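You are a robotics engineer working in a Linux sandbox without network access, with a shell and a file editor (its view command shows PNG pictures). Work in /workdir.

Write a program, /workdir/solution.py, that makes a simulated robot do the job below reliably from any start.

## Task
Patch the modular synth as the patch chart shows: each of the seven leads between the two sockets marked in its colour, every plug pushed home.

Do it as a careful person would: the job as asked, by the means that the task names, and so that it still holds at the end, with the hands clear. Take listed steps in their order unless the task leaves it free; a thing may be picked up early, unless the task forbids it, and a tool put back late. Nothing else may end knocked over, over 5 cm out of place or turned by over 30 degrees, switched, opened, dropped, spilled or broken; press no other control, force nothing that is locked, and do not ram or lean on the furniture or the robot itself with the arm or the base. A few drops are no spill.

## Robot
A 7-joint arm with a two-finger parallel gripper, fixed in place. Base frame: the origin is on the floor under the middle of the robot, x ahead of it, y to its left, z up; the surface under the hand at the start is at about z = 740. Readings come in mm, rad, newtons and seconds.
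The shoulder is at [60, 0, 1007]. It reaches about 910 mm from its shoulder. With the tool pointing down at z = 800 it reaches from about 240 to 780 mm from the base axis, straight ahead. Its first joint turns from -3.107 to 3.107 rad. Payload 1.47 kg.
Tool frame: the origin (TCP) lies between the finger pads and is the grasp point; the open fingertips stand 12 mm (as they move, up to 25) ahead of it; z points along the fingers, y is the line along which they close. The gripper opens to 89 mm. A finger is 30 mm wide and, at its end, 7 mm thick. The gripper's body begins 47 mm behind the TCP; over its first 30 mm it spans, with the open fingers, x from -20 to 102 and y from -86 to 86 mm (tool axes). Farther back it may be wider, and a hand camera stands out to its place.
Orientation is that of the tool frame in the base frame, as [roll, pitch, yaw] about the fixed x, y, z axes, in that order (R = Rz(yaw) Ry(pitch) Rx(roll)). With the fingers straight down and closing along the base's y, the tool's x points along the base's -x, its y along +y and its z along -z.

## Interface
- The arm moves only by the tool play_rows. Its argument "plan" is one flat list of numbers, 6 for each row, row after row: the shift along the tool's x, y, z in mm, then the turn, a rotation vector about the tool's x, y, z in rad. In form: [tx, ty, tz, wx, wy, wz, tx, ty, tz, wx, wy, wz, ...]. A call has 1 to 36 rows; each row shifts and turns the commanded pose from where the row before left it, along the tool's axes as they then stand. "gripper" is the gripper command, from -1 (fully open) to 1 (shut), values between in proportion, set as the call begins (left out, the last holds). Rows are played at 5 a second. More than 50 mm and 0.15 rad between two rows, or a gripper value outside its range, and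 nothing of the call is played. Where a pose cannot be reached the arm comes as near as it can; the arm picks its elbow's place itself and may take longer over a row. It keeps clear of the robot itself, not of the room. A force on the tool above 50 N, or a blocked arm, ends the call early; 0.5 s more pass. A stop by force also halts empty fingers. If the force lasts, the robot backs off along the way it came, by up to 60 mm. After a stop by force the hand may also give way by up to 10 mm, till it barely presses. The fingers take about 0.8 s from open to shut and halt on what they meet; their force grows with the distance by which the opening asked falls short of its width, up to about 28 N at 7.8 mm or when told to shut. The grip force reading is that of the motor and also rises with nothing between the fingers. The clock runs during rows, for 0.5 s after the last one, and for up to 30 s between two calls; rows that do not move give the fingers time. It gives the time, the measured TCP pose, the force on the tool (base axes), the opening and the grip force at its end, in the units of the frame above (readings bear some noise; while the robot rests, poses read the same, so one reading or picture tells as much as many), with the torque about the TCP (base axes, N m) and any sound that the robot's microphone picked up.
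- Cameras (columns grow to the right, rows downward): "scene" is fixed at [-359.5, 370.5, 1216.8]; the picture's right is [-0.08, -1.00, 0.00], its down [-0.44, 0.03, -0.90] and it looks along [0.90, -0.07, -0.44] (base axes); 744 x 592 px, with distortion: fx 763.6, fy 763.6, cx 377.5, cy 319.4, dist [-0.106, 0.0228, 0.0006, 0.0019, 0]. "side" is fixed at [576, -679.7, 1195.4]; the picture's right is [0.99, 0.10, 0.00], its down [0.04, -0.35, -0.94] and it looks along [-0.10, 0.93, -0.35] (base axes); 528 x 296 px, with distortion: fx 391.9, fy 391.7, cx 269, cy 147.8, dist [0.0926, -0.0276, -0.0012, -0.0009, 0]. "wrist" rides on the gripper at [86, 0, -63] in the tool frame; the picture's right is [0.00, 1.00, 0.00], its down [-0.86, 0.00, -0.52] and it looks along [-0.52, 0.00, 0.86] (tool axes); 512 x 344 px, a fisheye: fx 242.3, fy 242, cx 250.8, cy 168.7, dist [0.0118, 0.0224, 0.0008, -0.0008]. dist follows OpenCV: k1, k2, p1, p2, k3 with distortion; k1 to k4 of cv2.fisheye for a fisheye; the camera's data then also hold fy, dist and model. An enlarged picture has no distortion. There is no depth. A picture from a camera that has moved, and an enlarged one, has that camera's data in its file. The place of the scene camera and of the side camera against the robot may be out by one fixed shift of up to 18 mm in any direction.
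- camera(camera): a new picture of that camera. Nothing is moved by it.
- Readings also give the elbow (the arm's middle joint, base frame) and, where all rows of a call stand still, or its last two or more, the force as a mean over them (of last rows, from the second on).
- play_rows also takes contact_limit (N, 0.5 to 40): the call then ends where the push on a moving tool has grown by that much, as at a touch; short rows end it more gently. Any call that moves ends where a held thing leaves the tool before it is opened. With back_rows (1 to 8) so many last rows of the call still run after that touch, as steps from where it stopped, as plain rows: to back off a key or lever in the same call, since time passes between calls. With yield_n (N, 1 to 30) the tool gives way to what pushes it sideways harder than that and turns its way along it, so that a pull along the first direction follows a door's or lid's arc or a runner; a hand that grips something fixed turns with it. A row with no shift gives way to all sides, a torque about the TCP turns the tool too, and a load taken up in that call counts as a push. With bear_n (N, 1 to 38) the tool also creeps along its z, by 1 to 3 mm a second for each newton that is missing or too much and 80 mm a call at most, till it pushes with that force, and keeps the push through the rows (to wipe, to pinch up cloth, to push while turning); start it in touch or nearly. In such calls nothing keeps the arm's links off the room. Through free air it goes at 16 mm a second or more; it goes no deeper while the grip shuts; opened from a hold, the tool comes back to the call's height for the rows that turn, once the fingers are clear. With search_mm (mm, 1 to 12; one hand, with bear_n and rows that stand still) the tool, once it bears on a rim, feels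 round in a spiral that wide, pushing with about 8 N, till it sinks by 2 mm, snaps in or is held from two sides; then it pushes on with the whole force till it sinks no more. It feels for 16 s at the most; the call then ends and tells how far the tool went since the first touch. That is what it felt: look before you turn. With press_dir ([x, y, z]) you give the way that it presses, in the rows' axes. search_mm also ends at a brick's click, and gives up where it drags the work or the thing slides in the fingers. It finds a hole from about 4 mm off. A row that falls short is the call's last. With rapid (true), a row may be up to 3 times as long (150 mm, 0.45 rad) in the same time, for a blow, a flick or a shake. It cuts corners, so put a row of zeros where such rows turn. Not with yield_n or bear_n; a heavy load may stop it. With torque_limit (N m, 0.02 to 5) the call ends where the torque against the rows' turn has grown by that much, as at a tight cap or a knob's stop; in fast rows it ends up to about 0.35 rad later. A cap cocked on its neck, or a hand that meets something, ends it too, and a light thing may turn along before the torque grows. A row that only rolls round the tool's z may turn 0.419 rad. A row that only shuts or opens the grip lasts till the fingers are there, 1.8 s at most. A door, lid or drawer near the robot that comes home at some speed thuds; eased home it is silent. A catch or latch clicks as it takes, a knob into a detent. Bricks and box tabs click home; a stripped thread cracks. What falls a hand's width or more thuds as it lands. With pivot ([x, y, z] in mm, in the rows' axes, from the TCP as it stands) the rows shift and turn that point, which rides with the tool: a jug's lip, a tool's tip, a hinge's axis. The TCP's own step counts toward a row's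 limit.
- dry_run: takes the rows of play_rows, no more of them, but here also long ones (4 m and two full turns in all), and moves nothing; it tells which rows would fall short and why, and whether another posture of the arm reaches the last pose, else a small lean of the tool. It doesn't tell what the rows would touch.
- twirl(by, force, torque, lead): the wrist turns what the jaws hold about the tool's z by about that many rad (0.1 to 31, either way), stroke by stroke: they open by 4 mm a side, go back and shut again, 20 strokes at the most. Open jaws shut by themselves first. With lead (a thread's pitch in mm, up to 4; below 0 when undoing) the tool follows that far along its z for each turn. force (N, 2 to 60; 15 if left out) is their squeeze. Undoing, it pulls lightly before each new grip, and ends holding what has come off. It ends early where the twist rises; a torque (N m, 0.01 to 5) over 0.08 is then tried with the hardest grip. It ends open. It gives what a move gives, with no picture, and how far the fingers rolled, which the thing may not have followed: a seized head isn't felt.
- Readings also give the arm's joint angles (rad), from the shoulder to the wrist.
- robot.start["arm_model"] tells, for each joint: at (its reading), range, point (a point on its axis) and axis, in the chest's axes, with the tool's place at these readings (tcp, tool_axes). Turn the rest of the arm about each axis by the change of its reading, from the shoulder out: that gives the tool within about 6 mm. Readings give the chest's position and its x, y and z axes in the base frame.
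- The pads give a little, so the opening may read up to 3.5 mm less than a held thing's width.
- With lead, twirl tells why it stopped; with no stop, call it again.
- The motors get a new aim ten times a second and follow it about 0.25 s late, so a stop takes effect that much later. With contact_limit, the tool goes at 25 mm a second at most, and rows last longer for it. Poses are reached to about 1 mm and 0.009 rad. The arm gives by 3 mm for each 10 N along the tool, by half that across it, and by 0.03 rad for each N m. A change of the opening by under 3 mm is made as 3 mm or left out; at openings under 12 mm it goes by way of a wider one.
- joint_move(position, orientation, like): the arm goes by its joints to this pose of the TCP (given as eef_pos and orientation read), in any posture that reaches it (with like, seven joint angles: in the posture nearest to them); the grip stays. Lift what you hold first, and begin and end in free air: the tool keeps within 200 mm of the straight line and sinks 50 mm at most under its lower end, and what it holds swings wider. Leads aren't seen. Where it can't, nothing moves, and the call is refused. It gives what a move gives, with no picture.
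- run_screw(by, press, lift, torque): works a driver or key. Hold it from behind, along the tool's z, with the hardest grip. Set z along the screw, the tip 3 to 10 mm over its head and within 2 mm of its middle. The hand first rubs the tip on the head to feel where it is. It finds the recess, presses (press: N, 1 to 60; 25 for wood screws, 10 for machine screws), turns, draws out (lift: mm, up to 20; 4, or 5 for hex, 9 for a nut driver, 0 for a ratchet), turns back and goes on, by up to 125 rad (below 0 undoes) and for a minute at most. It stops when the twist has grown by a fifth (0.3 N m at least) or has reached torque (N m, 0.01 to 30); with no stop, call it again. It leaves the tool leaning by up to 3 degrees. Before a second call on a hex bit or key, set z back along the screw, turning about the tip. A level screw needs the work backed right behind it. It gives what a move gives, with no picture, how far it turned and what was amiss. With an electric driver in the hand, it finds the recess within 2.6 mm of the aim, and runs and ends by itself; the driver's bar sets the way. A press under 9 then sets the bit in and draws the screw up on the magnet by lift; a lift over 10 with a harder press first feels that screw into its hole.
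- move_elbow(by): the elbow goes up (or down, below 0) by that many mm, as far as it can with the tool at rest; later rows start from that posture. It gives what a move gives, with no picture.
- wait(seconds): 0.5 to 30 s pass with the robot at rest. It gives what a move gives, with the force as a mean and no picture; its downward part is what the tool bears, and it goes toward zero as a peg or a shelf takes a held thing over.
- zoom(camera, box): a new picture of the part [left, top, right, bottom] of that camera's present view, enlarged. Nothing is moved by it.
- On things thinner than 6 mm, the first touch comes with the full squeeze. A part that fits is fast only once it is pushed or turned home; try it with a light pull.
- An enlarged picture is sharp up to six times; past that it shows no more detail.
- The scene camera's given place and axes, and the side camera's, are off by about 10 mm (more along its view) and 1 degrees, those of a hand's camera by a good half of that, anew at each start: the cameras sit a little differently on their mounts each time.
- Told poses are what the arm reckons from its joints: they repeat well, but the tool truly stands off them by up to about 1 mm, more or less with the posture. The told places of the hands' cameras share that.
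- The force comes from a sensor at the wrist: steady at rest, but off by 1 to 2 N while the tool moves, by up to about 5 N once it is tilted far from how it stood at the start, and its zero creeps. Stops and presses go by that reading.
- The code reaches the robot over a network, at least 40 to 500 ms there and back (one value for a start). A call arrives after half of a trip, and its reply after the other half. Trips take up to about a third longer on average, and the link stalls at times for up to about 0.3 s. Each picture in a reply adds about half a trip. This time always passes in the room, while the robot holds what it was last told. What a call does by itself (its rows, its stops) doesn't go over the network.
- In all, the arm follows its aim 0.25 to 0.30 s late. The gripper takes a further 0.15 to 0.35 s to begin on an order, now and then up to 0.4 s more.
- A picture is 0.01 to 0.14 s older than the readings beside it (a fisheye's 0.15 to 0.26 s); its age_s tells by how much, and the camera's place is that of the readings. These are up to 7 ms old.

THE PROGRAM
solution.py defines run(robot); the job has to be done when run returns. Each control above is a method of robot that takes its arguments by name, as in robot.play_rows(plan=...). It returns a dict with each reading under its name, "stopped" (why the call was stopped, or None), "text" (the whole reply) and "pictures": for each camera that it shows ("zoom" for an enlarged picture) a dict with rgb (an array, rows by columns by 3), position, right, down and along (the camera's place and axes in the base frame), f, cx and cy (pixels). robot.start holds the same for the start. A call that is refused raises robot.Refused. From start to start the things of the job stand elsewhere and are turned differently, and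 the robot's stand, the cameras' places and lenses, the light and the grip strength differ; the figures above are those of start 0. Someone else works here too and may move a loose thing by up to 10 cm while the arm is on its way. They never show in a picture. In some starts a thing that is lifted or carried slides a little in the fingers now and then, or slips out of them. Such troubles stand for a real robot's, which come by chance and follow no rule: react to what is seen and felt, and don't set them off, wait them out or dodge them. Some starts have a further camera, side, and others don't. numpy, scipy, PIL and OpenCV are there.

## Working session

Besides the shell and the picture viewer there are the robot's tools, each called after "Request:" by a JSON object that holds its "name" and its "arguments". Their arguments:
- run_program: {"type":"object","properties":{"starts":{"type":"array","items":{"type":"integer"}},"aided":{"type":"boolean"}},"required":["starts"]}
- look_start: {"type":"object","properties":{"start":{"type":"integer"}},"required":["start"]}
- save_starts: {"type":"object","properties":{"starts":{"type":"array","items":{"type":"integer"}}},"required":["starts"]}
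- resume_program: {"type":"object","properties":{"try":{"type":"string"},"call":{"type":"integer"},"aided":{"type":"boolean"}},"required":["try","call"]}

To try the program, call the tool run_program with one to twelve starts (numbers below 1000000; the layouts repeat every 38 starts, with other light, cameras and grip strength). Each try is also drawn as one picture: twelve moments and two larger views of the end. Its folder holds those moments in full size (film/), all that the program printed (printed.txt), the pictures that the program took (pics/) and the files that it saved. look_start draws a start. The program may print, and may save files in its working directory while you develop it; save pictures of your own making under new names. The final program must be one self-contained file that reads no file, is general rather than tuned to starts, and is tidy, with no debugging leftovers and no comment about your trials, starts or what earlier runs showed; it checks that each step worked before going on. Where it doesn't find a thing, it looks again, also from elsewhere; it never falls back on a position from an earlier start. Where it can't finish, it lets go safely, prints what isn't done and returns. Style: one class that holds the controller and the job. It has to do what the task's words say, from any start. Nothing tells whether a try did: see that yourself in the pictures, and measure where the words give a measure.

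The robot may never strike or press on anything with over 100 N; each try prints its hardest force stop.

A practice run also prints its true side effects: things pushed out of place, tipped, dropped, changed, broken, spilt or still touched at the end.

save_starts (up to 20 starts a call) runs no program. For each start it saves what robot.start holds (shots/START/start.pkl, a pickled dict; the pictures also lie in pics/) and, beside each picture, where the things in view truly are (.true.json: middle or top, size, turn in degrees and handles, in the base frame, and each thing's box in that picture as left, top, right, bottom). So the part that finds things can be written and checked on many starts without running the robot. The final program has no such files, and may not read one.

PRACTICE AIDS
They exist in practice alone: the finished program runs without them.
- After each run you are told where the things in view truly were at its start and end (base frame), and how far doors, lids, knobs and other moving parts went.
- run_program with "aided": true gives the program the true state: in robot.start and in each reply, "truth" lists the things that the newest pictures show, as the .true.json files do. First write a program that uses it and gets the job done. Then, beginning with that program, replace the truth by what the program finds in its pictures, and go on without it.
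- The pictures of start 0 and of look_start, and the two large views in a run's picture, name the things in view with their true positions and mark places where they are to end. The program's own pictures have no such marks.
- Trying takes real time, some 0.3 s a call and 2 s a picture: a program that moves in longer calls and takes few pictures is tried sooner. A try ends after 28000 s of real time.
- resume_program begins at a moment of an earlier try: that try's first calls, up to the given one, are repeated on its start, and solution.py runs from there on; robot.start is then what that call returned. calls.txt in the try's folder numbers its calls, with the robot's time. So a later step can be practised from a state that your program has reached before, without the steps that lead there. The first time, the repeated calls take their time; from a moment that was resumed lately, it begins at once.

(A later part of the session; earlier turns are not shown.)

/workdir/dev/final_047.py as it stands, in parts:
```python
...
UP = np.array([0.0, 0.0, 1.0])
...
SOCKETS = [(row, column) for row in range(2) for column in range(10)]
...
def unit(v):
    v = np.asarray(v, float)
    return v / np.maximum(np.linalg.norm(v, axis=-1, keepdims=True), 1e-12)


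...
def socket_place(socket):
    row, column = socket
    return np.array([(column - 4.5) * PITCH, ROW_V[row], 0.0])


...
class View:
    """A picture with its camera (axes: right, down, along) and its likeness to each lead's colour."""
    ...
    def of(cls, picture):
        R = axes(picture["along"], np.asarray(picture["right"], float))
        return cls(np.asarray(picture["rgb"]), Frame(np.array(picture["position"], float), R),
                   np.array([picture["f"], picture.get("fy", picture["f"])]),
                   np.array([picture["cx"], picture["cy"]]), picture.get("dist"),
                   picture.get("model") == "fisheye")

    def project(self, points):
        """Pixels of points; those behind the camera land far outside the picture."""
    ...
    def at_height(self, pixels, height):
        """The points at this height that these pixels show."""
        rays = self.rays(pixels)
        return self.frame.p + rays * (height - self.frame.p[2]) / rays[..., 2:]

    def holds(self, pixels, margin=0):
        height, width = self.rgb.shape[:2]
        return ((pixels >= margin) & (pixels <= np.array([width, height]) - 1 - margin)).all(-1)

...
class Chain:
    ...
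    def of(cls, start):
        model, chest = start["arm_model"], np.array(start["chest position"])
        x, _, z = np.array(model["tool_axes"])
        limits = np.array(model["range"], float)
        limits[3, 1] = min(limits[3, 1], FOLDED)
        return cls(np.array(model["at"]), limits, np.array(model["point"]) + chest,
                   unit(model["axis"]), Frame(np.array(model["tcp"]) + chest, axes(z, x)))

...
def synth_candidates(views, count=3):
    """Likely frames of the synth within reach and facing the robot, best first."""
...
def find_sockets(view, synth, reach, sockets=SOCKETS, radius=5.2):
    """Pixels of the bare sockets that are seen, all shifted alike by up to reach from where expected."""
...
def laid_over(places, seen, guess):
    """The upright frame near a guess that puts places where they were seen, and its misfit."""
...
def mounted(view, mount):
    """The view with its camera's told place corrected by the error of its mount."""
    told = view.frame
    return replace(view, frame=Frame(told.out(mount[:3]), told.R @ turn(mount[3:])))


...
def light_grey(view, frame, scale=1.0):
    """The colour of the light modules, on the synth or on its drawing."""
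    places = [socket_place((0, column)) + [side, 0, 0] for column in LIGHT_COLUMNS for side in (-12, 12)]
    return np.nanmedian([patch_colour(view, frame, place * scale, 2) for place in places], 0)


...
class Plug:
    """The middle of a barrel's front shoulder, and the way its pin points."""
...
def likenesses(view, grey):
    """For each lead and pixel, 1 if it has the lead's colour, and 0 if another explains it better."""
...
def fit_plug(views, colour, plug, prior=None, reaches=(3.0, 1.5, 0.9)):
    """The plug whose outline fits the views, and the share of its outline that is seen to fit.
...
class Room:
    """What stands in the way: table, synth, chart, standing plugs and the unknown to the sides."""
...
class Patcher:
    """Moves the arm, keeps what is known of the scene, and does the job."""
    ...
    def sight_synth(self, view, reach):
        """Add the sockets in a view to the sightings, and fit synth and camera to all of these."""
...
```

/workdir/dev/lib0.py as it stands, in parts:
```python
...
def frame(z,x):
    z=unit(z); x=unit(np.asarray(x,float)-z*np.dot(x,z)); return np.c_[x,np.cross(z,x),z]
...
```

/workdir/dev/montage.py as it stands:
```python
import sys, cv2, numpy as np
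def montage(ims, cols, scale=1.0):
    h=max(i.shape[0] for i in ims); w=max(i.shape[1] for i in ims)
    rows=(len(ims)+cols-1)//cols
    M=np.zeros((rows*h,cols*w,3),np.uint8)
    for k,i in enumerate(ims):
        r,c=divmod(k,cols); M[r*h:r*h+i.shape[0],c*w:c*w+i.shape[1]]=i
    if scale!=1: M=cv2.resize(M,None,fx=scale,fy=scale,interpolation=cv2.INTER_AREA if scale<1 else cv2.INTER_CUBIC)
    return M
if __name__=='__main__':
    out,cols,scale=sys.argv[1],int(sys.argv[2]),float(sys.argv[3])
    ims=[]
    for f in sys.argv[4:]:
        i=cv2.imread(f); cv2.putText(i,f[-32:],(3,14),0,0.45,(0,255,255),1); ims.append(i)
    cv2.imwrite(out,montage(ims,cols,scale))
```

View /tmp/m110.png

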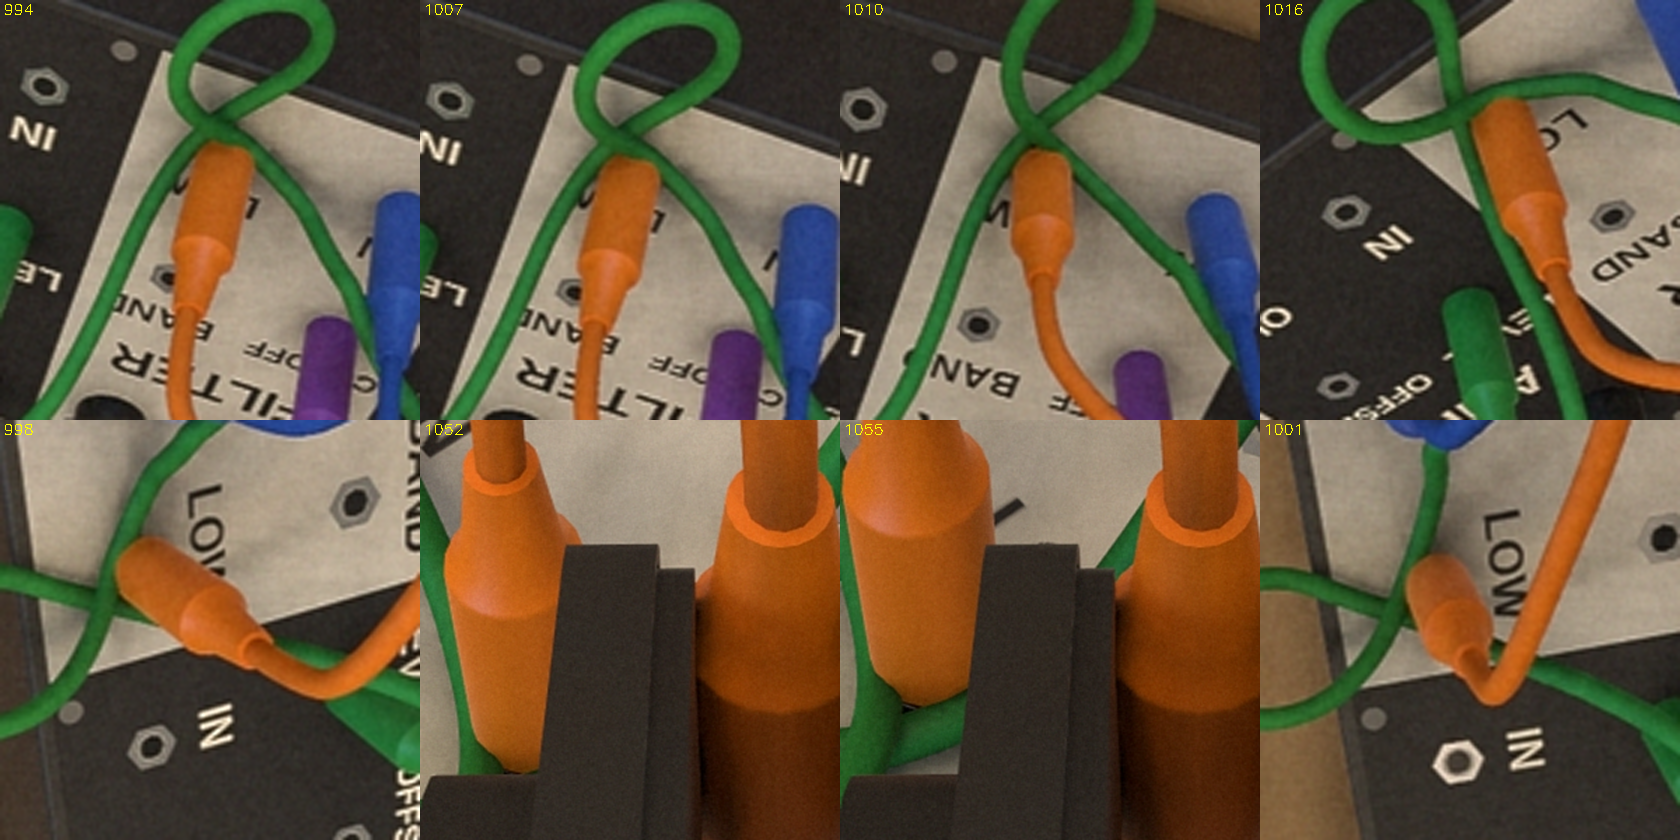

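```bash
cd /workdir && cat > dev/heights.py <<'EOF'
import sys, glob, json, os, importlib.util
import numpy as np, cv2
from multiprocessing import Pool
spec=importlib.util.spec_from_file_location('F','/workdir/dev/final_047.py'); F=importlib.util.module_from_spec(spec); sys.modules['F']=F; spec.loader.exec_module(F)
from F import *
PATCH={'red':[(1,1),(1,2)],'purple':[(1,0),(1,5)],'yellow':[(0,1),(1,4)],'green':[(0,4),(1,7)],'blue':[(0,2),(0,5)],'orange':[(0,6),(0,7)],'white':[(0,8),(0,9)]}
def load(f):
    d=json.load(open(f[:-4]+'.json')); d['rgb']=cv2.imread(f)[...,::-1].copy(); return View.of(d)
def files(run): return sorted(glob.glob(f'/workdir/runs/{run}/pics/*_zoom.png'),key=lambda f:int(os.path.basename(f).split('_')[0]))
def calibrate(run):
    fs=files(run); v=load(fs[0])
    j=Patcher.__new__(Patcher); j.mount=np.zeros(6); j.sightings=[]
    for guess in synth_candidates([v],2):
        j.room=Room(guess,None,None)
        if j.sight_synth(v,60): break
    grey=light_grey(v,j.room.synth)
    for f in fs[2:7]: j.sight_synth(mounted(load(f),j.mount),30 if len(j.sightings)<3 else 8)
    return j.room.synth,j.mount,grey
def heights(f,synth,mount,grey,colours):
    v=mounted(load(f),mount); v.likes=likenesses(v,grey)
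    bare=set(SOCKETS)-{s for p in PATCH.values() for s in p}
    found=find_sockets(v,synth,5,bare)
    if len(found)>=2:
        places=np.array([socket_place(s) for s in found])
        synth,mis=laid_over(places,v.at_height(list(found.values()),synth.p[2]),synth)
    out={}
    for c in colours:
        for s in PATCH[c]:
            place=synth.out(socket_place(s))
            if not v.holds(v.project(place+np.outer([0,40],UP)),6).all(): continue
            prior=lambda p:np.r_[(p.p-place)[:2]/0.15,(p.a+UP)/0.004]
            fits=[fit_plug([v],c,Plug(place+h*UP,-UP),prior) for h in (0,3,6)]
            p,share=max(fits,key=lambda t:t[1])
            out[c,s]=(p.p[2]-place[2],share,np.degrees(np.arccos(unit(v.frame.p-place)[2])))
    return out
def show(o): return '  '.join(f'{c[:3]}{"fb"[s[0]]}{s[1]}:{h:+.1f}({q:.2f},{a:.0f})' for (c,s),(h,q,a) in o.items())
def last(run):
    cal=calibrate(run); fs=files(run)
    return run+'\n   '+show(heights(fs[-1],*cal,list(PATCH)))
if __name__=='__main__':
    cal=calibrate('047_start35'); print(cal[0].p,cal[1])
    for n in (989,994,998,1001,1004,1007,1010,1013,1016,1183):
        print(n,show(heights(f'/workdir/runs/047_start35/pics/{n}_zoom.png',*cal,['blue','green','orange'])))
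    for f in files('048_start35'): print('replay',f[-14:],show(heights(f,*cal,['blue'])))
    with Pool(4) as P: print('\n'.join(P.map(last,[f'047_start{s}' for s in range(28,38)])))
EOF
OMP_NUM_THREADS=1 python3 dev/heights.py
```

```text
[439.1855858  -34.02313641 793.16652023] [-1.31271431e+00 -3.87611159e+00  3.14672604e+00  6.36813464e-03
 -6.63682852e-03  3.04552677e-03]
989 bluf5:+2.1(0.79,10)  gref4:-1.5(0.84,18)  greb7:+0.1(0.82,14)  oraf6:+16.4(0.97,2)  oraf7:+0.0(0.00,8)
994 bluf5:-0.1(0.97,44)  gref4:-0.3(0.92,47)  greb7:-0.2(1.00,49)  oraf6:+3.8(0.95,43)  oraf7:+0.0(0.00,43)
998 bluf5:+0.2(0.95,25)  gref4:+1.4(0.82,21)  greb7:+6.1(0.66,41)  oraf6:+3.6(0.92,31)  oraf7:+0.0(0.00,37)
1001 bluf5:+0.5(0.92,11)  gref4:+18.9(0.84,4)  greb7:-0.1(0.84,29)  oraf6:+3.4(0.92,19)  oraf7:+0.0(0.00,27)
1004 bluf5:+0.6(0.74,22)  gref4:-0.8(0.92,29)  greb7:+0.4(0.92,17)  oraf6:+4.9(0.97,14)  oraf7:+0.0(0.00,8)
1007 bluf5:-0.1(0.97,44)  gref4:-0.3(0.95,47)  greb7:-0.1(1.00,49)  oraf6:+3.8(0.95,43)  oraf7:+0.0(0.00,43)
1010 bluf2:+5.2(0.82,44)  bluf5:+0.1(0.97,31)  gref4:-0.0(1.00,35)  greb7:+0.1(1.00,34)  oraf6:+4.3(1.00,28)  oraf7:+0.0(0.00,26)
1013 bluf5:+0.2(0.97,13)  gref4:+3.3(0.84,9)  greb7:+0.4(0.82,32)  oraf6:+3.9(0.97,21)  oraf7:+0.0(0.00,29)
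1016 bluf5:+0.1(0.95,40)  gref4:+0.3(0.76,40)  greb7:-0.2(1.00,50)  oraf6:+3.7(0.92,42)  oraf7:+0.0(0.00,45)
1183 bluf2:+0.3(1.00,16)  bluf5:+4.0(1.00,9)  gref4:+3.4(1.00,7)  greb7:+2.5(1.00,18)  oraf6:+4.7(0.95,14)  oraf7:+1.8(1.00,19)
replay /1069_zoom.png bluf2:+0.0(0.00,16)  bluf5:+5.0(1.00,9)
replay /1071_zoom.png 
replay /1072_zoom.png bluf2:+0.0(0.00,16)
replay /1073_zoom.png 
replay /1074_zoom.png bluf5:+2.8(0.76,9)
replay /1075_zoom.png 
replay /1076_zoom.png bluf5:+1.5(0.79,9)
replay /1077_zoom.png 
replay /1078_zoom.png 
047_start28
   redb1:+1.2(1.00,17)  redb2:-0.5(1.00,13)  purb0:-0.9(1.00,22)  purb5:+6.9(1.00,3)  yelf1:+0.8(1.00,18)  yelb4:+17.0(0.50,3)  gref4:+5.5(0.97,5)  greb7:+2.4(1.00,12)  bluf2:-0.4(1.00,13)  bluf5:+6.5(1.00,4)  oraf6:+2.7(1.00,8)  oraf7:+2.7(1.00,13)  whif8:+1.3(1.00,17)  whif9:-8.7(1.00,22)
047_start29
   redb1:+1.2(0.71,23)  redb2:+0.9(1.00,21)  purb0:+0.1(1.00,27)  purb5:-1.0(1.00,16)  yelf1:+0.4(1.00,21)  yelb4:+1.5(1.00,17)  gref4:+1.2(1.00,12)  greb7:+0.2(1.00,19)  bluf2:-0.3(1.00,17)  bluf5:+2.2(1.00,11)  oraf6:+0.5(1.00,12)  oraf7:+2.4(1.00,15)  whif8:+1.9(1.00,18)  whif9:-5.1(1.00,21)
047_start30
   redb1:+1.0(1.00,24)  redb2:+0.2(1.00,21)  purb0:-0.4(1.00,27)  purb5:-0.9(1.00,16)  yelf1:+0.3(1.00,21)  yelb4:+0.6(1.00,17)  gref4:+1.4(1.00,12)  greb7:-0.1(0.68,19)  bluf2:-0.4(1.00,18)  bluf5:+1.0(1.00,11)  oraf6:+0.7(1.00,12)  oraf7:+2.0(1.00,14)  whif8:+1.1(1.00,18)  whif9:+1.5(1.00,21)
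047_start31
   redb1:+0.8(1.00,20)  redb2:-0.4(0.21,18)  purb0:-0.5(1.00,23)  purb5:-0.2(1.00,18)  yelf1:+1.1(1.00,16)  yelb4:+2.1(1.00,16)  gref4:+4.6(1.00,11)  greb7:+1.3(1.00,22)  bluf2:+0.3(1.00,13)  bluf5:+0.3(1.00,13)  oraf6:+0.4(1.00,16)  oraf7:+1.7(1.00,19)  whif8:-0.2(1.00,23)  whif9:-4.5(1.00,27)
047_start32
   redb1:+1.5(0.82,25)  redb2:+0.3(1.00,22)  purb0:-0.2(1.00,28)  purb5:-0.8(1.00,17)  yelf1:+0.3(1.00,22)  yelb4:+5.2(1.00,18)  gref4:+1.8(1.00,13)  greb7:-0.0(0.71,19)  bluf2:-0.3(1.00,19)  bluf5:+2.5(1.00,12)  oraf6:+0.7(1.00,12)  oraf7:+1.5(1.00,14)  whif8:+0.4(1.00,17)  whif9:+6.1(0.97,21)
047_start33
   redb1:+1.5(1.00,26)  redb2:+0.3(1.00,23)  purb0:-0.4(1.00,29)  purb5:+0.1(1.00,17)  yelf1:+0.5(1.00,23)  yelb4:+3.8(0.71,18)  gref4:+1.3(1.00,14)  greb7:+0.9(0.50,19)  bluf2:+0.1(1.00,20)  bluf5:+0.8(1.00,12)  oraf6:+1.7(1.00,12)  oraf7:+1.2(1.00,14)  whif8:+2.1(1.00,17)  whif9:-6.5(1.00,20)
047_start34
   redb1:+0.7(1.00,21)  redb2:-0.7(1.00,18)  purb0:+0.2(1.00,24)  purb5:-0.1(1.00,16)  yelf1:+0.5(1.00,17)  yelb4:-1.6(1.00,16)  gref4:+4.7(1.00,10)  greb7:+1.7(1.00,21)  bluf2:+1.2(0.53,14)  bluf5:-0.7(1.00,11)  oraf6:+0.0(1.00,14)  oraf7:+2.0(1.00,17)  whif8:+0.6(1.00,21)  whif9:-4.8(0.92,25)
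047_start35
   redb1:+0.8(0.29,21)  redb2:+0.8(1.00,15)  purb0:+0.3(1.00,27)  purb5:+9.8(1.00,5)  yelf1:+2.5(1.00,22)  yelb4:+9.5(0.08,2)  gref4:+3.4(1.00,7)  greb7:+2.5(1.00,18)  bluf2:+0.3(1.00,16)  bluf5:+4.0(1.00,9)  oraf6:+4.7(0.95,14)  oraf7:+1.8(1.00,19)  whif8:+0.9(1.00,25)  whif9:+0.4(0.97,30)
047_start36
   redb1:-0.1(0.76,26)  redb2:+0.5(1.00,23)  purb0:-0.4(1.00,29)  purb5:+0.2(1.00,17)  yelf1:+0.8(1.00,23)  yelb4:+0.2(0.63,18)  gref4:+2.2(1.00,14)  greb7:+0.9(0.55,18)  bluf2:-0.2(1.00,20)  bluf5:+0.9(1.00,12)  oraf6:+0.4(1.00,12)  oraf7:+1.1(1.00,14)  whif8:+1.2(1.00,17)  whif9:+3.3(0.97,20)
047_start37
   redb1:+5.4(0.79,25)  redb2:+0.5(1.00,22)  purb0:-0.5(1.00,28)  purb5:-0.7(1.00,16)  yelf1:+0.1(1.00,22)  yelb4:+9.0(0.84,17)  gref4:+2.8(1.00,13)  greb7:-0.2(0.61,18)  bluf2:-1.3(1.00,19)  bluf5:+0.3(1.00,11)  oraf6:+1.3(1.00,12)  oraf7:+1.9(1.00,14)  whif8:+1.0(1.00,17)  whif9:-7.0(1.00,20)
```

```bash
cd /workdir && cat dev/rec.py dev/e6.py dev/ck.py dev/at.sh dev/hi.sh; grep -l "did not go home" runs/*/printed.txt; awk '/> push_home/{c++} c==3' runs/045_start23/log.txt | head -40 | cut -c1-250
```

```text
import pickle, time, sys, os, traceback
np.set_printoptions(precision=2, suppress=True, linewidth=200)
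LOG=open('log.txt','a',buffering=1)
def log(*a): print(*a,file=LOG)
class Rec:
    """dev proxy: logs calls"""
    def __init__(s, robot, n=0):
        s._r=robot; s.start=robot.start; s.Refused=robot.Refused; s.n=n; s.t0=time.time(); s.truth=robot.start.get('truth'); s.t=robot.start.get('t',0); s.maxf=0
    def __getattr__(s, name):
        f=getattr(s._r,name)
        def call(**k):
            s.n+=1
            try: r=f(**k)
            except s.Refused as e: log(f'   [{s.n}] {name} REFUSED',str(e)[:30],np.round(k.get('like',0),1)); s.n-=1; raise
            if r.get('truth') is not None and r.get('pictures'): s.truth=r['truth']
            o={a:(np.round(b,2).tolist() if isinstance(b,(list,float)) else b) for a,b in k.items() if a not in('plan','like','orientation','position','press_dir')}
            if 'eef_pos' in r:
                s.t=r['t']
                log(f"   [{s.n} t={r['t']}] {name} {len(k.get('plan',[]))//6} {o or ''} p={r['eef_pos']} F={r['wrist_force']} w={r['gripper_width']} q={np.round(r['joint angles'],1).tolist()}", r.get('heard',''), (r['stopped'] or '')[:70], r.get('fell short',''))
            else:
                log(f"   [{s.n}] {name} {o}")
                if name=='zoom' and k['camera']=='wrist' and J[0] is not None and DISC:
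                    j=J[0]; v=View.of(r['pictures']['zoom']); R=v.frame.R@j.eye.R.T; p=v.frame.p-R@j.eye.p
                    log('   disc base',p-j.tool.p,'cam',v.frame.p-j.tool.out(j.eye.p),'rot(mrad)',1000*turn_between(j.tool.R,R),'z',j.tool.R[:,2],'x',j.tool.R[:,0])
            return r
        return call
def fmt(x):
    if isinstance(x,Plug): return f'Plug({x.p},{x.a})'
    if isinstance(x,Grip): return f'Grip({np.degrees(x.angle):.0f},{x.side},{x.along:.0f},{np.degrees(x.roll):.0f})'
    if isinstance(x,View): return 'V'
    if isinstance(x,Frame): return f'F({x.p})'
    if isinstance(x,(list,tuple)): return '['+','.join(fmt(y) for y in x[:4])+']'
    if isinstance(x,dict): return str(list(x))
    if isinstance(x,np.ndarray) and x.ndim>1: return f'{x[0].round(1)}..{x[-1].round(1)}' if x.shape[1]==7 else 'M'
    if isinstance(x,(float,np.floating)): return f'{x:.2f}'
    return str(x)
J=[None]; DISC=False
def checkpoint(tag):
    j=J[0]; d={k:v for k,v in j.__dict__.items() if k not in('robot','reply','random')}
    d['sightings']=[(replace(v,rgb=v.rgb[:,:,:0],likes=None),f) for v,f in d['sightings']]
    d['litter']={c:np.packbits(m) for c,m in j.litter.maps.items()}
    def plain(x):
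        if hasattr(x,'__dataclass_fields__'): return ('@',type(x).__name__,{k:plain(v) for k,v in x.__dict__.items()})
        if isinstance(x,dict): return {k:plain(v) for k,v in x.items()}
        if isinstance(x,(list,tuple)): return type(x)(plain(y) for y in x)
        return x
    os.makedirs('ck',exist_ok=True); pickle.dump(plain(d),open(f'ck_{j.robot.n}.pkl','wb')); log(f'CK {j.robot.n} {tag}')
def restore(robot,tr,n):
    def back(x):
        if isinstance(x,tuple) and len(x)==3 and isinstance(x[0],str) and x[0]=='@': return globals()[x[1]](**{k:back(v) for k,v in x[2].items()})
        if isinstance(x,dict): return {k:back(v) for k,v in x.items()}
        if isinstance(x,(list,tuple)): return type(x)(back(y) for y in x)
        return x
    j=Patcher.__new__(Patcher); j.__dict__=back(pickle.load(open(f'/workdir/runs/{tr}/ck_{n}.pkl','rb')))
    L=Litter()
    for c,m in j.litter.items(): L.maps[c]=np.unpackbits(m)[:L.maps[c].size].reshape(L.maps[c].shape).astype(bool)
    j.litter=L; j.robot=Rec(robot,n); j.reply=robot.start
    j.__dict__.setdefault('bias',np.zeros(3)); j.random=np.random.default_rng(1); j.__dict__.setdefault('doubt',0.0)
    J[0]=j; return j
SNAP=set()
def snap(tag,cams=('scene',)):
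    j=J[0]
    for cam in cams:
        try:
            v=View.of(J[1]['pictures'][cam]); c=v.project(j.room.synth.out([0,-50,40])); s=v.focal[0]*270/np.linalg.norm(j.room.synth.p-v.frame.p)
            H,W=v.rgb.shape[:2]
            r=j.robot.zoom(camera=cam,box=[int(max(0,c[0]-s)),int(max(0,c[1]-.8*s)),int(min(W,c[0]+s)),int(min(H,c[1]+.8*s))])
            cv2.imwrite(f'd_{j.robot.n:04d}_{tag}.jpg',r['pictures']['zoom']['rgb'][...,::-1])
        except Exception as e: log('snap failed',e)
def trace(owner,names):
    for name in names:
        def wrap(f,name=name):
            def g(*a,**k):
                args=a[1:] if owner is Patcher else a
                if owner is Patcher: log(f'> {name}',*map(fmt,args))
                try: r=f(*a,**k)
                except Failed as e:
                    log(f'! {name} Failed: {e}')
                    if name in('grasp','set_in','push_home','bring'): scene(name)
                    raise
                j=J[0]
                if r is not None or name in('check_held',): log(f'< {name}',fmt(r),*(['held',fmt(j.held)] if name in('check_held',) else []))
                if name in SNAP: snap(name)
                return r
            return g
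        if owner is Patcher: setattr(Patcher,name,wrap(getattr(Patcher,name)))
        else: globals()[name]=wrap(globals()[name])
trace(Patcher,'find_synth read_patch calibrate survey locate plugs_near seen_anew grasp release hoist lay_down close_on handy_spots first_passable lay_out tug let_go draw_near take check_held bring find_socket withdraw set_in push_home plug_in entry sight_synth check_synth plan_lead take_by_neck draw_out'.split())
trace(None,['fit_plug','fit_rims'])
def near(tag,point,r=70):
    j=J[0]; v=View.of(J[1]['pictures']['scene']); c=v.project(point); s=max(45,v.focal[0]*r/np.linalg.norm(point-v.frame.p))
    H,W=v.rgb.shape[:2]
    a=j.robot.zoom(camera='scene',box=[int(max(0,c[0]-s)),int(max(0,c[1]-.8*s)),int(min(W,c[0]+s)),int(min(H,c[1]+.8*s))])['pictures']['zoom']['rgb']
    cv2.imwrite(f'n_{j.robot.n:04d}_{tag}.jpg',a[...,::-1])
def scene(tag):
    j=J[0]; p=j.tool.out(CORNER); near('f_'+tag,p,90)
    v=j.picture(p,45); cv2.imwrite(f'n_{j.robot.n:04d}_w_{tag}.jpg',v.rgb[...,::-1])
def here(robot,tr,ck,n,start):
    j=restore(robot,tr,ck); j.robot.n=n; J.append(pickle.load(open(f'/workdir/shots/{start}/start.pkl','rb')))
    j.note(j.robot.wait(seconds=0.5)); return j
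_pl=Patcher.patch_lead
def pl(j,colour,n):
    if colour not in j.undone(): return
    _pl(j,colour,n); print(colour,[int(s in j.seated) for s in j.patch[colour]],round(j.robot.t),end='; '); checkpoint(colour)
    if j.robot.t>2600: raise Failed('too long')
Patcher.patch_lead=pl
_pr=Patcher.prepare
def pr(j): _pr(j); checkpoint('prepared')
Patcher.prepare=pr
trace(Patcher,['return_to','is_home','inspect'])
def run(robot):
    j=Patcher(Rec(robot)); J[0]=j; J.append(robot.start)
    SNAP.update('withdraw tug let_go draw_out lay_down'.split())
    try: j.work()
    except Exception as e: print(repr(e)); log(traceback.format_exc())
import sys,json,re,numpy as np,cv2,glob,pickle,types,os
sys.path.insert(0,'/workdir/dev')
S=types.ModuleType('S'); sys.modules['S']=S
exec(''.join(open(f).read() for f in sorted(glob.glob('/workdir/src/*.py'))),S.__dict__)
np.set_printoptions(precision=2,suppress=True,linewidth=200)
def job(tr,n):
    def back(x):
        if isinstance(x,tuple) and len(x)==3 and isinstance(x[0],str) and x[0]=='@': return getattr(S,x[1])(**{k:back(v) for k,v in x[2].items()})
        if isinstance(x,dict): return {k:back(v) for k,v in x.items()}
        if isinstance(x,(list,tuple)): return type(x)(back(y) for y in x)
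        return x
    j=S.Patcher.__new__(S.Patcher); j.__dict__=back(pickle.load(open(f'/workdir/runs/{tr}/ck_{n}.pkl','rb')))
    L=S.Litter()
    for c,m in j.litter.items(): L.maps[c]=np.unpackbits(m)[:L.maps[c].size].reshape(L.maps[c].shape).astype(bool)
    j.litter=L; return j
def view(j,run,n):
    d=json.load(open(f'/workdir/runs/{run}/pics/{n:03d}_zoom.json')); d['rgb']=cv2.imread(f'/workdir/runs/{run}/pics/{n:03d}_zoom.png')[...,::-1].copy()
    v=S.mounted(S.View.of(d),j.mount); v.likes=S.likenesses(v,j.grey); return v
#!/bin/bash
# at.sh RUN from to : log between call numbers
awk -v a=$2 -v b=$3 '/^   \[[0-9]+/{match($0,/[0-9]+/); n=substr($0,RSTART,RLENGTH)+0} n>=a && n<=b' /workdir/runs/$1/log.txt | grep -v -e "zoom {" -e "^ *File" -e '\^\^' -e '^< fit_' -e '^> check' -e '^< locate' -e '^> draw_near' | sed -e "s/play_rows/r/; s/joint_move 0/jm/; s/'contact_limit'/lim/; s/stopped in row \([0-9]*\).*/STOP\1/; s/  */ /g; s/'gripper'/g/; s/'bear_n'/bear/; s/, 'yield_n': [0-9]*//; s/, / /g; s/ t=[0-9.]*//" | { if [ -z "$Q" ]; then sed -e 's/ q=\[[^]]*\]//'; else cat; fi; } | cut -c1-150
#!/bin/bash
# hi.sh RUN [from-pattern] [n]: high-level log
awk -v pat="${2:-CK .* prepared}" '$0~pat{f=1} f' /workdir/runs/$1/log.txt | awk '
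/^   \[[0-9]+ t=/{match($0,/[0-9]+/); n=substr($0,RSTART,RLENGTH); if($0~/thud|click|force on the tool (rose|above|went)|blocked|left the/) print "  ",n,substr($0,length($0)-60); next}
/REFUSED/{if(n!=last) print "   REF",n,substr($0,length($0)-38); last=n; next}
/^(! |CK |> (let_go|tug|lay_down|survey|set_in)|< (draw_near|plugs_near|push_home|first_passable|fit_rims))/{print n,$0}' | sed -e 's/  */ /g; s/,\[V,V\]//g; s/Plug//g; s/\.\([0-9]\)[0-9]\([] ]\)/.\1\2/g; s/fit_rims.*,\([0-9.]*\)\]$/rims \1/' | cut -c1-150 | awk '/rims/{r=r" "$NF; next} {if(r){print "   rims"r; r=""} print}' | head -${3:-60}
runs/043_start24/printed.txt
runs/044_start23/printed.txt
runs/047_start35/printed.txt
> push_home [1,5] [517.24 -97.41 793.3 ] 0.48
> take_by_neck [517.24 -97.41 793.3 ] 0.48 26.00
   [211 t=359.0] play_rows 3 {'gripper': 0.42} p=[497.2, -107.7, 818.0] F=[0.1, 0.2, 0.4] w=25.9 q=[-0.9, 0.9, 0.1, 2.4, -1.3, -1.3, -0.1]   
   [212 t=360.4] play_rows 3  p=[508.6, -102.5, 843.6] F=[-0.1, 0.0, 0.2] w=25.9 q=[-0.9, 0.8, 0.1, 2.4, -1.3, -1.2, -0.1]   
   [213 t=361.9] play_rows 3  p=[507.7, -103.0, 845.4] F=[0.1, 0.2, 0.3] w=25.9 q=[-0.9, 0.8, 0.1, 2.4, -1.3, -1.2, -0.1]   
   [214 t=363.8] play_rows 2 {'gripper': 1.0} p=[507.8, -103.2, 845.4] F=[0.2, -0.3, 0.2] w=6.5 q=[-0.9, 0.8, 0.1, 2.4, -1.3, -1.2, -0.1]   
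   [215 t=365.8] play_rows 6 {'bear_n': 14, 'yield_n': 2.86} p=[507.4, -102.7, 839.9] F=[-2.5, 0.2, 14.2] w=6.5 q=[-0.9, 0.8, 0.1, 2.4, -1.3, -1.2, -0.1] snap  
   [216 t=367.9] play_rows 6 {'bear_n': 22, 'yield_n': 2.86} p=[507.0, -102.4, 839.6] F=[-2.1, 0.4, 22.0] w=6.5 q=[-0.9, 0.8, 0.1, 2.4, -1.3, -1.3, -0.1]   
   [217 t=369.4] play_rows 3  p=[507.2, -102.3, 839.8] F=[0.6, 0.4, 9.4] w=6.5 q=[-0.9, 0.8, 0.1, 2.4, -1.3, -1.2, -0.1]   
   [218 t=370.8] play_rows 3  p=[507.1, -102.3, 839.9] F=[1.6, 0.5, 2.9] w=6.5 q=[-0.9, 0.8, 0.1, 2.4, -1.3, -1.2, -0.1]   
   [219 t=372.9] play_rows 3 {'gripper': 0.42} p=[507.3, -102.4, 838.9] F=[-0.2, 0.1, 0.4] w=25.9 q=[-0.9, 0.8, 0.1, 2.4, -1.3, -1.2, -0.1]   
< push_home True
> withdraw
   [220 t=373.9] play_rows 1  p=[471.4, -121.5, 850.5] F=[-0.1, 0.2, 0.1] w=25.9 q=[-1.0, 0.7, 0.1, 2.4, -1.4, -1.3, -0.1]   
   [221 t=376.0] joint_move 0  p=[414.3, -151.5, 880.8] F=[0.1, 0.0, 0.2] w=25.9 q=[-0.8, 0.2, -0.2, 2.4, -2.0, -0.8, 0.8]   
   [222] zoom {'camera': 'scene', 'box': [241, 137, 665, 477]}
> plug_in purple
> take purple
> locate purple
> plugs_near purple [363.65 -22.71 753.55]
   [223 t=381.4] joint_move 0  p=[411.4, -87.3, 922.3] F=[0.2, 0.0, 0.4] w=25.9 q=[-0.4, -0.6, 0.3, 2.9, -1.0, 0.3, 1.6]   
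   [224 t=383.8] joint_move 0  p=[407.6, -23.5, 962.9] F=[0.2, -0.1, 0.5] w=25.9 q=[-0.4, -0.3, 0.3, 2.3, 0.1, 1.3, 2.5]   
   [225 t=385.8] play_rows 4 {'gripper': 0.51} p=[407.5, -23.8, 962.7] F=[0.2, -0.1, 0.5] w=22.1 q=[-0.4, -0.3, 0.3, 2.3, 0.1, 1.3, 2.5]   
   [226 t=386.9] play_rows 1  p=[407.5, -23.8, 962.7] F=[0.2, -0.1, 0.5] w=22.1 q=[-0.4, -0.3, 0.3, 2.3, 0.1, 1.3, 2.5]   
   [227] zoom {'camera': 'wrist', 'box': [136, 30, 374, 196]}
   [228 t=391.0] joint_move 0  p=[396.9, -21.1, 944.8] F=[0.1, 0.0, 0.5] w=22.1 q=[-0.1, -0.3, 0.0, 2.3, 0.0, 1.3, 0.5]   
   [229 t=392.0] play_rows 1  p=[396.9, -21.1, 944.8] F=[0.0, -0.2, 0.5] w=22.1 q=[-0.1, -0.3, 0.0, 2.3, 0.0, 1.3, 0.5]   
   [230] zoom {'camera': 'wrist', 'box': [137, 30, 376, 197]}
< fit_plug [Plug([396.86  22.35 748.34],[-0.79  0.28 -0.55]),1.00]
< fit_plug [Plug([396.68  22.44 748.1 ],[-0.81  0.27 -0.52]),1.00]
< plugs_near [[Plug([396.68  22.44 748.1 ],[-0.81  0.27 -0.52]),[V,V]]]
< locate [[Plug([396.68  22.44 748.1 ],[-0.81  0.27 -0.52]),[V,V]]]
> draw_near [[Plug([396.68  22.44 748.1 ],[-0.81  0.27 -0.52]),Grip(75,-1,28,0)],[Plug([396.68  22.44 748.1 ],[-0.81  0.27 -0.52]),Grip(75,-1,28,-35)],[Plug([396.68  22.44 748.1 ],[-0.81  0.27 -0.52]),Grip(75,-1,28,-15)],[Plug([396.68  22.44 748.1 ],
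   [231 t=395.9] joint_move 0  p=[385.4, 26.5, 830.2] F=[-0.1, -0.1, 0.3] w=22.1 q=[0.2, -0.4, -0.1, 2.9, -0.5, 0.3, 0.8]   
< draw_near [Plug([396.68  22.44 748.1 ],[-0.81  0.27 -0.52]),Grip(75,-1,28,0)]
> grasp purple Plug([396.68  22.44 748.1 ],[-0.81  0.27 -0.52]) Grip(75,-1,28,0)
   [232 t=397.0] play_rows 1  p=[385.5, 26.4, 830.3] F=[0.2, -0.3, 0.3] w=22.1 q=[0.2, -0.4, -0.1, 2.9, -0.5, 0.3, 0.8]   
> seen_anew purple Plug([396.68  22.44 748.1 ],[-0.81  0.27 -0.52]) 1.00
   [233] zoom {'camera': 'wrist', 'box': [195, 131, 321, 219]}
< fit_plug [Plug([396.94  21.56 748.68],[-0.78  0.3  -0.55]),0.89]
```

```bash
cd /workdir && cat > dev/pushstat.py <<'EOF'
import re,glob,sys,numpy as np
rows=[]
for f in sorted(sum([glob.glob(f'/workdir/runs/{p}_start*/log.txt') for p in sys.argv[1:]],[])):
    cur=None
    for l in open(f):
        m=re.match(r'> push_home \[(\d),(\d)\] \[([^]]*)\]',l)
        if m: cur=dict(run=f.split('/')[3],s=(m[1],m[2]),z=float(m[3].split()[2]),steps=[],snap=False)
        elif cur is not None:
            m=re.match(r"   \[(\d+) t=.*play_rows \d+ (\{.*\})? ?p=\[([^]]*)\] F=\[([^]]*)\] w=([\d.]+) q=\[[^]]*\](.*)",l)
            if m:
                b=re.search(r"bear_n': (\d+)",m[2] or '')
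                cur['steps'].append((int(m[1]),int(b[1]) if b else 0,float(m[3].split(',')[2]),float(m[4].split(',')[2]),float(m[5]),'snap' in m[6]))
            if l.startswith('< push_home') or l.startswith('! push_home'):
                cur['ok']='True' in l; rows.append(cur); cur=None
off=-15*np.sin(np.radians(75))-16*np.cos(np.radians(75))
hs=[]
for r in rows:
    st=r['steps']; pr=[s for s in st if s[1]]
    if not pr: continue
    snap=any(s[5] for s in st); h=pr[-1][2]+off-r['z']-24
    first=[s for s in st if s[0]<pr[0][0]][-1]
    hs.append((h,snap,r['ok'],pr[-1][4]))
    if not snap or not r['ok'] or h>3.8 or len(pr)>4: print(r['run'],r['s'],'ok' if r['ok'] else 'NO',' '.join(f"{s[0]}:{s[1]}N/{s[2]+off-r['z']-24:.1f}/w{s[4]}{'*' if s[5] else ''}" for s in [first]+pr))
hs=np.array(hs,float); g=hs[hs[:,1]>0]
print(len(hs),'pushes; snaps',len(g),np.percentile(g[:,0],[0,1,5,50,95,99,100]).round(1),np.percentile(g[:,3],[0,1,5,50,95,99,100]))
EOF
python3 dev/pushstat.py 043 044 045
```

```text
043_start15 ('0', '1') ok 295:0N/9.3/w6.5 296:14N/5.0/w6.5* 297:22N/4.8/w6.5
043_start15 ('0', '8') ok 719:0N/9.0/w7.1 720:14N/6.7/w7.1 721:22N/5.6/w7.1 722:30N/3.4/w7.1 723:38N/-1.2/w7.1* 724:38N/-1.8/w7.1
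043_start15 ('1', '7') ok 818:0N/9.6/w5.4 819:14N/9.3/w5.4 820:22N/9.2/w5.4 821:30N/7.2/w6.1 822:38N/-1.3/w7.5 823:38N/-1.8/w7.5
043_start15 ('0', '9') ok 840:0N/9.1/w5.4 841:14N/8.8/w5.4 842:22N/8.7/w5.4 843:30N/5.9/w6.1 844:38N/-1.8/w7.1 845:38N/-2.4/w7.1
043_start16 ('1', '1') ok 962:0N/9.9/w5.1 963:14N/9.7/w5.1 964:22N/9.5/w5.1 965:30N/4.3/w6.1 966:38N/-1.6/w7.2 967:38N/-2.1/w7.2
043_start16 ('0', '6') ok 986:0N/9.1/w5.6 987:14N/8.8/w5.6 988:22N/8.6/w5.6 989:30N/3.3/w6.4 990:38N/-1.9/w7.2 991:38N/-2.9/w7.2
043_start24 ('0', '2') ok 738:0N/9.3/w6.8 739:14N/8.8/w6.8 740:22N/8.6/w6.8 741:30N/7.6/w6.8 742:38N/-0.6/w7.1* 743:38N/-1.6/w7.1
043_start24 ('1', '5') NO 1181:0N/9.4/w6.0 1182:14N/9.2/w6.0 1183:22N/8.7/w5.6 1184:30N/7.8/w5.6 1185:38N/5.6/w6.5 1186:38N/5.3/w6.5
043_start24 ('1', '5') NO 1195:0N/9.9/w5.6 1196:14N/9.1/w5.6 1197:22N/8.6/w5.6 1198:30N/8.3/w6.0 1199:38N/7.9/w6.0 1200:38N/7.8/w6.0
043_start24 ('1', '5') NO 1222:0N/9.9/w5.6 1223:14N/9.7/w5.6 1224:22N/9.3/w5.6 1225:30N/8.9/w5.6 1226:38N/8.0/w5.6 1227:38N/7.3/w5.6
043_start24 ('1', '5') ok 1236:0N/9.5/w5.6 1237:14N/8.6/w6.0 1238:22N/7.5/w6.0 1239:30N/6.4/w6.0 1240:38N/5.3/w6.5 1241:38N/0.8/w7.1 1242:38N/-1.3/w7.7
043_start24 ('0', '4') ok 1257:0N/9.4/w5.3 1258:14N/9.2/w5.3 1259:22N/9.0/w5.3 1260:30N/8.8/w5.6 1261:38N/2.6/w6.5 1262:38N/-1.2/w7.1 1263:38N/-1.4/w7.1
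044_start19 ('1', '2') ok 91:0N/12.0/w6.7 92:14N/9.0/w6.7 93:22N/8.6/w6.7 94:30N/5.2/w7.0 95:38N/-1.6/w7.0* 96:38N/-2.6/w7.0
044_start20 ('1', '2') ok 128:0N/9.9/w6.4 129:14N/4.1/w6.4* 130:22N/3.8/w6.4
044_start20 ('1', '0') ok 180:0N/10.0/w6.4 181:14N/6.0/w6.4* 182:22N/4.2/w6.4
044_start20 ('0', '4') ok 403:0N/9.9/w5.9 404:14N/4.2/w5.9* 405:22N/4.0/w5.9
044_start20 ('0', '7') ok 621:0N/10.6/w6.4 622:14N/9.4/w6.4 623:22N/9.0/w6.4 624:30N/4.2/w7.3 625:38N/-0.8/w7.3* 626:38N/-1.2/w7.3
044_start22 ('1', '0') ok 237:0N/9.5/w7.2 238:14N/6.3/w7.2 239:22N/4.9/w7.2 240:30N/3.7/w7.2 241:38N/-0.9/w7.2* 242:38N/-1.3/w7.2
044_start22 ('0', '1') ok 295:0N/9.5/w6.4 296:14N/9.1/w6.4 297:22N/4.0/w6.4* 298:22N/3.9/w6.4
044_start22 ('0', '4') ok 403:0N/8.8/w6.0 404:14N/5.1/w6.0* 405:22N/5.0/w6.0
044_start22 ('0', '5') ok 514:0N/8.9/w6.4 515:14N/4.4/w6.4* 516:22N/4.2/w6.4
044_start22 ('0', '8') ok 795:0N/9.1/w7.2 796:14N/8.7/w7.2 797:22N/8.4/w7.2 798:30N/6.7/w7.2 799:38N/5.6/w7.2 800:38N/-1.0/w7.2* 801:38N/-1.7/w7.2
044_start23 ('1', '1') NO 291:0N/9.9/w3.1 292:14N/-19.9/w3.1 293:22N/-42.1/w3.1 294:30N/-41.0/w2.9 295:38N/-40.6/w2.9 296:38N/-40.2/w2.9
044_start23 ('1', '1') NO 313:0N/6.9/w10.3 314:14N/-18.9/w10.3 315:22N/-40.9/w10.3 316:30N/-41.0/w10.3 317:38N/-40.6/w10.3 318:38N/-40.5/w10.3
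044_start23 ('1', '5') ok 521:0N/10.1/w6.5 522:14N/4.6/w6.5* 523:22N/4.3/w6.5
044_start23 ('1', '7') ok 1497:0N/9.8/w6.5 1498:14N/4.4/w6.5* 1499:22N/4.1/w6.5
044_start23 ('0', '2') NO 1998:0N/7.2/w10.0 1999:14N/-11.7/w10.0 2000:22N/-21.5/w10.0 2001:30N/-22.5/w10.0 2002:38N/-22.9/w10.0 2003:38N/-22.8/w10.0
044_start25 ('1', '1') ok 83:0N/10.0/w6.7 84:14N/8.6/w6.7 85:22N/7.7/w6.7 86:30N/4.5/w6.7 87:38N/-1.6/w7.0* 88:38N/-2.1/w7.0
044_start25 ('1', '0') ok 244:0N/9.3/w6.7 245:14N/9.0/w6.7 246:22N/8.9/w6.7 247:30N/7.0/w7.0 248:38N/-1.6/w7.8* 249:38N/-2.3/w7.8
044_start25 ('0', '7') ok 637:0N/9.6/w6.3 638:14N/5.7/w6.3* 639:22N/4.6/w6.3
044_start25 ('0', '6') ok 684:0N/9.8/w6.7 685:14N/7.1/w6.7 686:22N/6.0/w6.7 687:30N/4.4/w6.7 688:38N/-1.1/w7.0* 689:38N/-2.0/w7.0
044_start26 ('1', '1') ok 79:0N/10.5/w6.1 80:14N/8.8/w6.1 81:22N/4.7/w6.1* 82:22N/4.4/w6.1
044_start26 ('1', '2') ok 130:0N/10.4/w6.4 131:14N/8.3/w6.4 132:22N/3.8/w6.4* 133:22N/3.8/w6.4
044_start26 ('1', '5') ok 191:0N/9.4/w6.4 192:14N/4.0/w6.4* 193:22N/3.8/w6.4
044_start26 ('1', '0') ok 240:0N/10.6/w6.4 241:14N/8.3/w6.4 242:22N/3.8/w6.4* 243:22N/3.8/w6.4
044_start26 ('1', '7') ok 469:0N/10.3/w6.7 470:14N/8.0/w6.4 471:22N/7.2/w6.4 472:30N/3.2/w7.0 473:38N/-1.7/w7.0* 474:38N/-2.2/w7.0
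044_start26 ('0', '6') ok 683:0N/9.3/w6.4 684:14N/4.1/w6.4* 685:22N/4.0/w6.4
045_start23 ('1', '1') ok 157:0N/9.7/w6.0 158:14N/5.7/w6.0* 159:22N/5.4/w6.0
045_start23 ('0', '1') ok 317:0N/9.6/w6.5 318:14N/4.5/w6.5* 319:22N/4.2/w6.5
045_start23 ('1', '4') ok 365:0N/9.9/w6.5 366:14N/4.6/w6.5* 367:22N/4.5/w6.5
045_start23 ('1', '7') ok 475:0N/9.3/w6.5 476:14N/4.6/w6.5* 477:22N/4.3/w6.5
045_start23 ('0', '8') ok 812:0N/10.1/w6.5 813:14N/4.4/w6.5* 814:22N/4.2/w6.5
045_start39 ('0', '1') ok 316:0N/9.8/w6.8 317:14N/8.7/w6.8 318:22N/8.2/w6.8 319:30N/4.0/w7.2 320:38N/-2.3/w7.2* 321:38N/-2.8/w7.2
045_start39 ('0', '5') ok 573:0N/10.6/w6.5 574:14N/4.1/w6.5* 575:22N/3.9/w6.5
045_start39 ('0', '2') ok 621:0N/9.7/w6.5 622:14N/4.0/w6.5* 623:22N/3.8/w6.5
045_start39 ('0', '8') ok 844:0N/10.1/w6.8 845:14N/8.8/w6.8 846:22N/8.5/w6.8 847:30N/2.9/w7.2 848:38N/-2.1/w7.2* 849:38N/-3.1/w7.2
045_start41 ('0', '4') ok 405:0N/9.3/w6.5 406:14N/4.5/w6.5* 407:22N/4.3/w6.5
045_start41 ('0', '5') ok 514:0N/9.1/w6.5 515:14N/3.9/w6.5* 516:22N/3.8/w6.5
045_start47 ('0', '6') ok 715:0N/8.8/w6.4 716:14N/4.3/w6.4* 717:22N/4.1/w6.4
045_start48 ('1', '4') ok 345:0N/9.1/w7.1 346:14N/7.9/w7.1 347:22N/7.4/w7.1 348:30N/3.1/w7.1 349:38N/-1.7/w7.1* 350:38N/-2.3/w7.1
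045_start48 ('0', '6') ok 669:0N/9.6/w6.8 670:14N/8.5/w6.8 671:22N/7.2/w6.8 672:30N/3.4/w7.1 673:38N/-1.9/w7.1* 674:38N/-2.4/w7.1
045_start52 ('1', '5') ok 193:0N/9.3/w6.4 194:14N/4.6/w6.4* 195:22N/4.4/w6.4
045_start52 ('1', '0') ok 292:0N/9.1/w6.7 293:14N/4.0/w6.7* 294:22N/3.8/w6.7
045_start52 ('0', '1') ok 354:0N/9.7/w6.4 355:14N/4.6/w6.4* 356:22N/4.3/w6.4
045_start52 ('0', '7') ok 670:0N/9.7/w6.4 671:14N/6.1/w6.4* 672:22N/4.1/w6.4
339 pushes; snaps 327 [-3.1 -2.4 -1.9  1.7  4.1  4.6  5.4] [5.9   6.152 6.4   6.8   7.3   7.6   7.8  ]
```

```bash
cd /workdir && python3 - <<'EOF'
import glob,os,json,cv2,numpy as np,sys
sys.path.insert(0,'dev')
from montage import montage
fs=sorted(glob.glob('runs/047_start35/pics/*_zoom.png'),key=lambda f:int(os.path.basename(f).split('_')[0]))
fs=[f for f in fs if 440<int(os.path.basename(f).split('_')[0])<700]
print(len(fs))
ims=[]
for f in fs:
    i=cv2.resize(cv2.imread(f),(200,200),interpolation=cv2.INTER_AREA); cv2.putText(i,os.path.basename(f)[:4],(3,14),0,0.5,(0,255,255),1); ims.append(i)
cv2.imwrite('/tmp/m111.png',montage(ims,9))
EOF
```

```text
39
```

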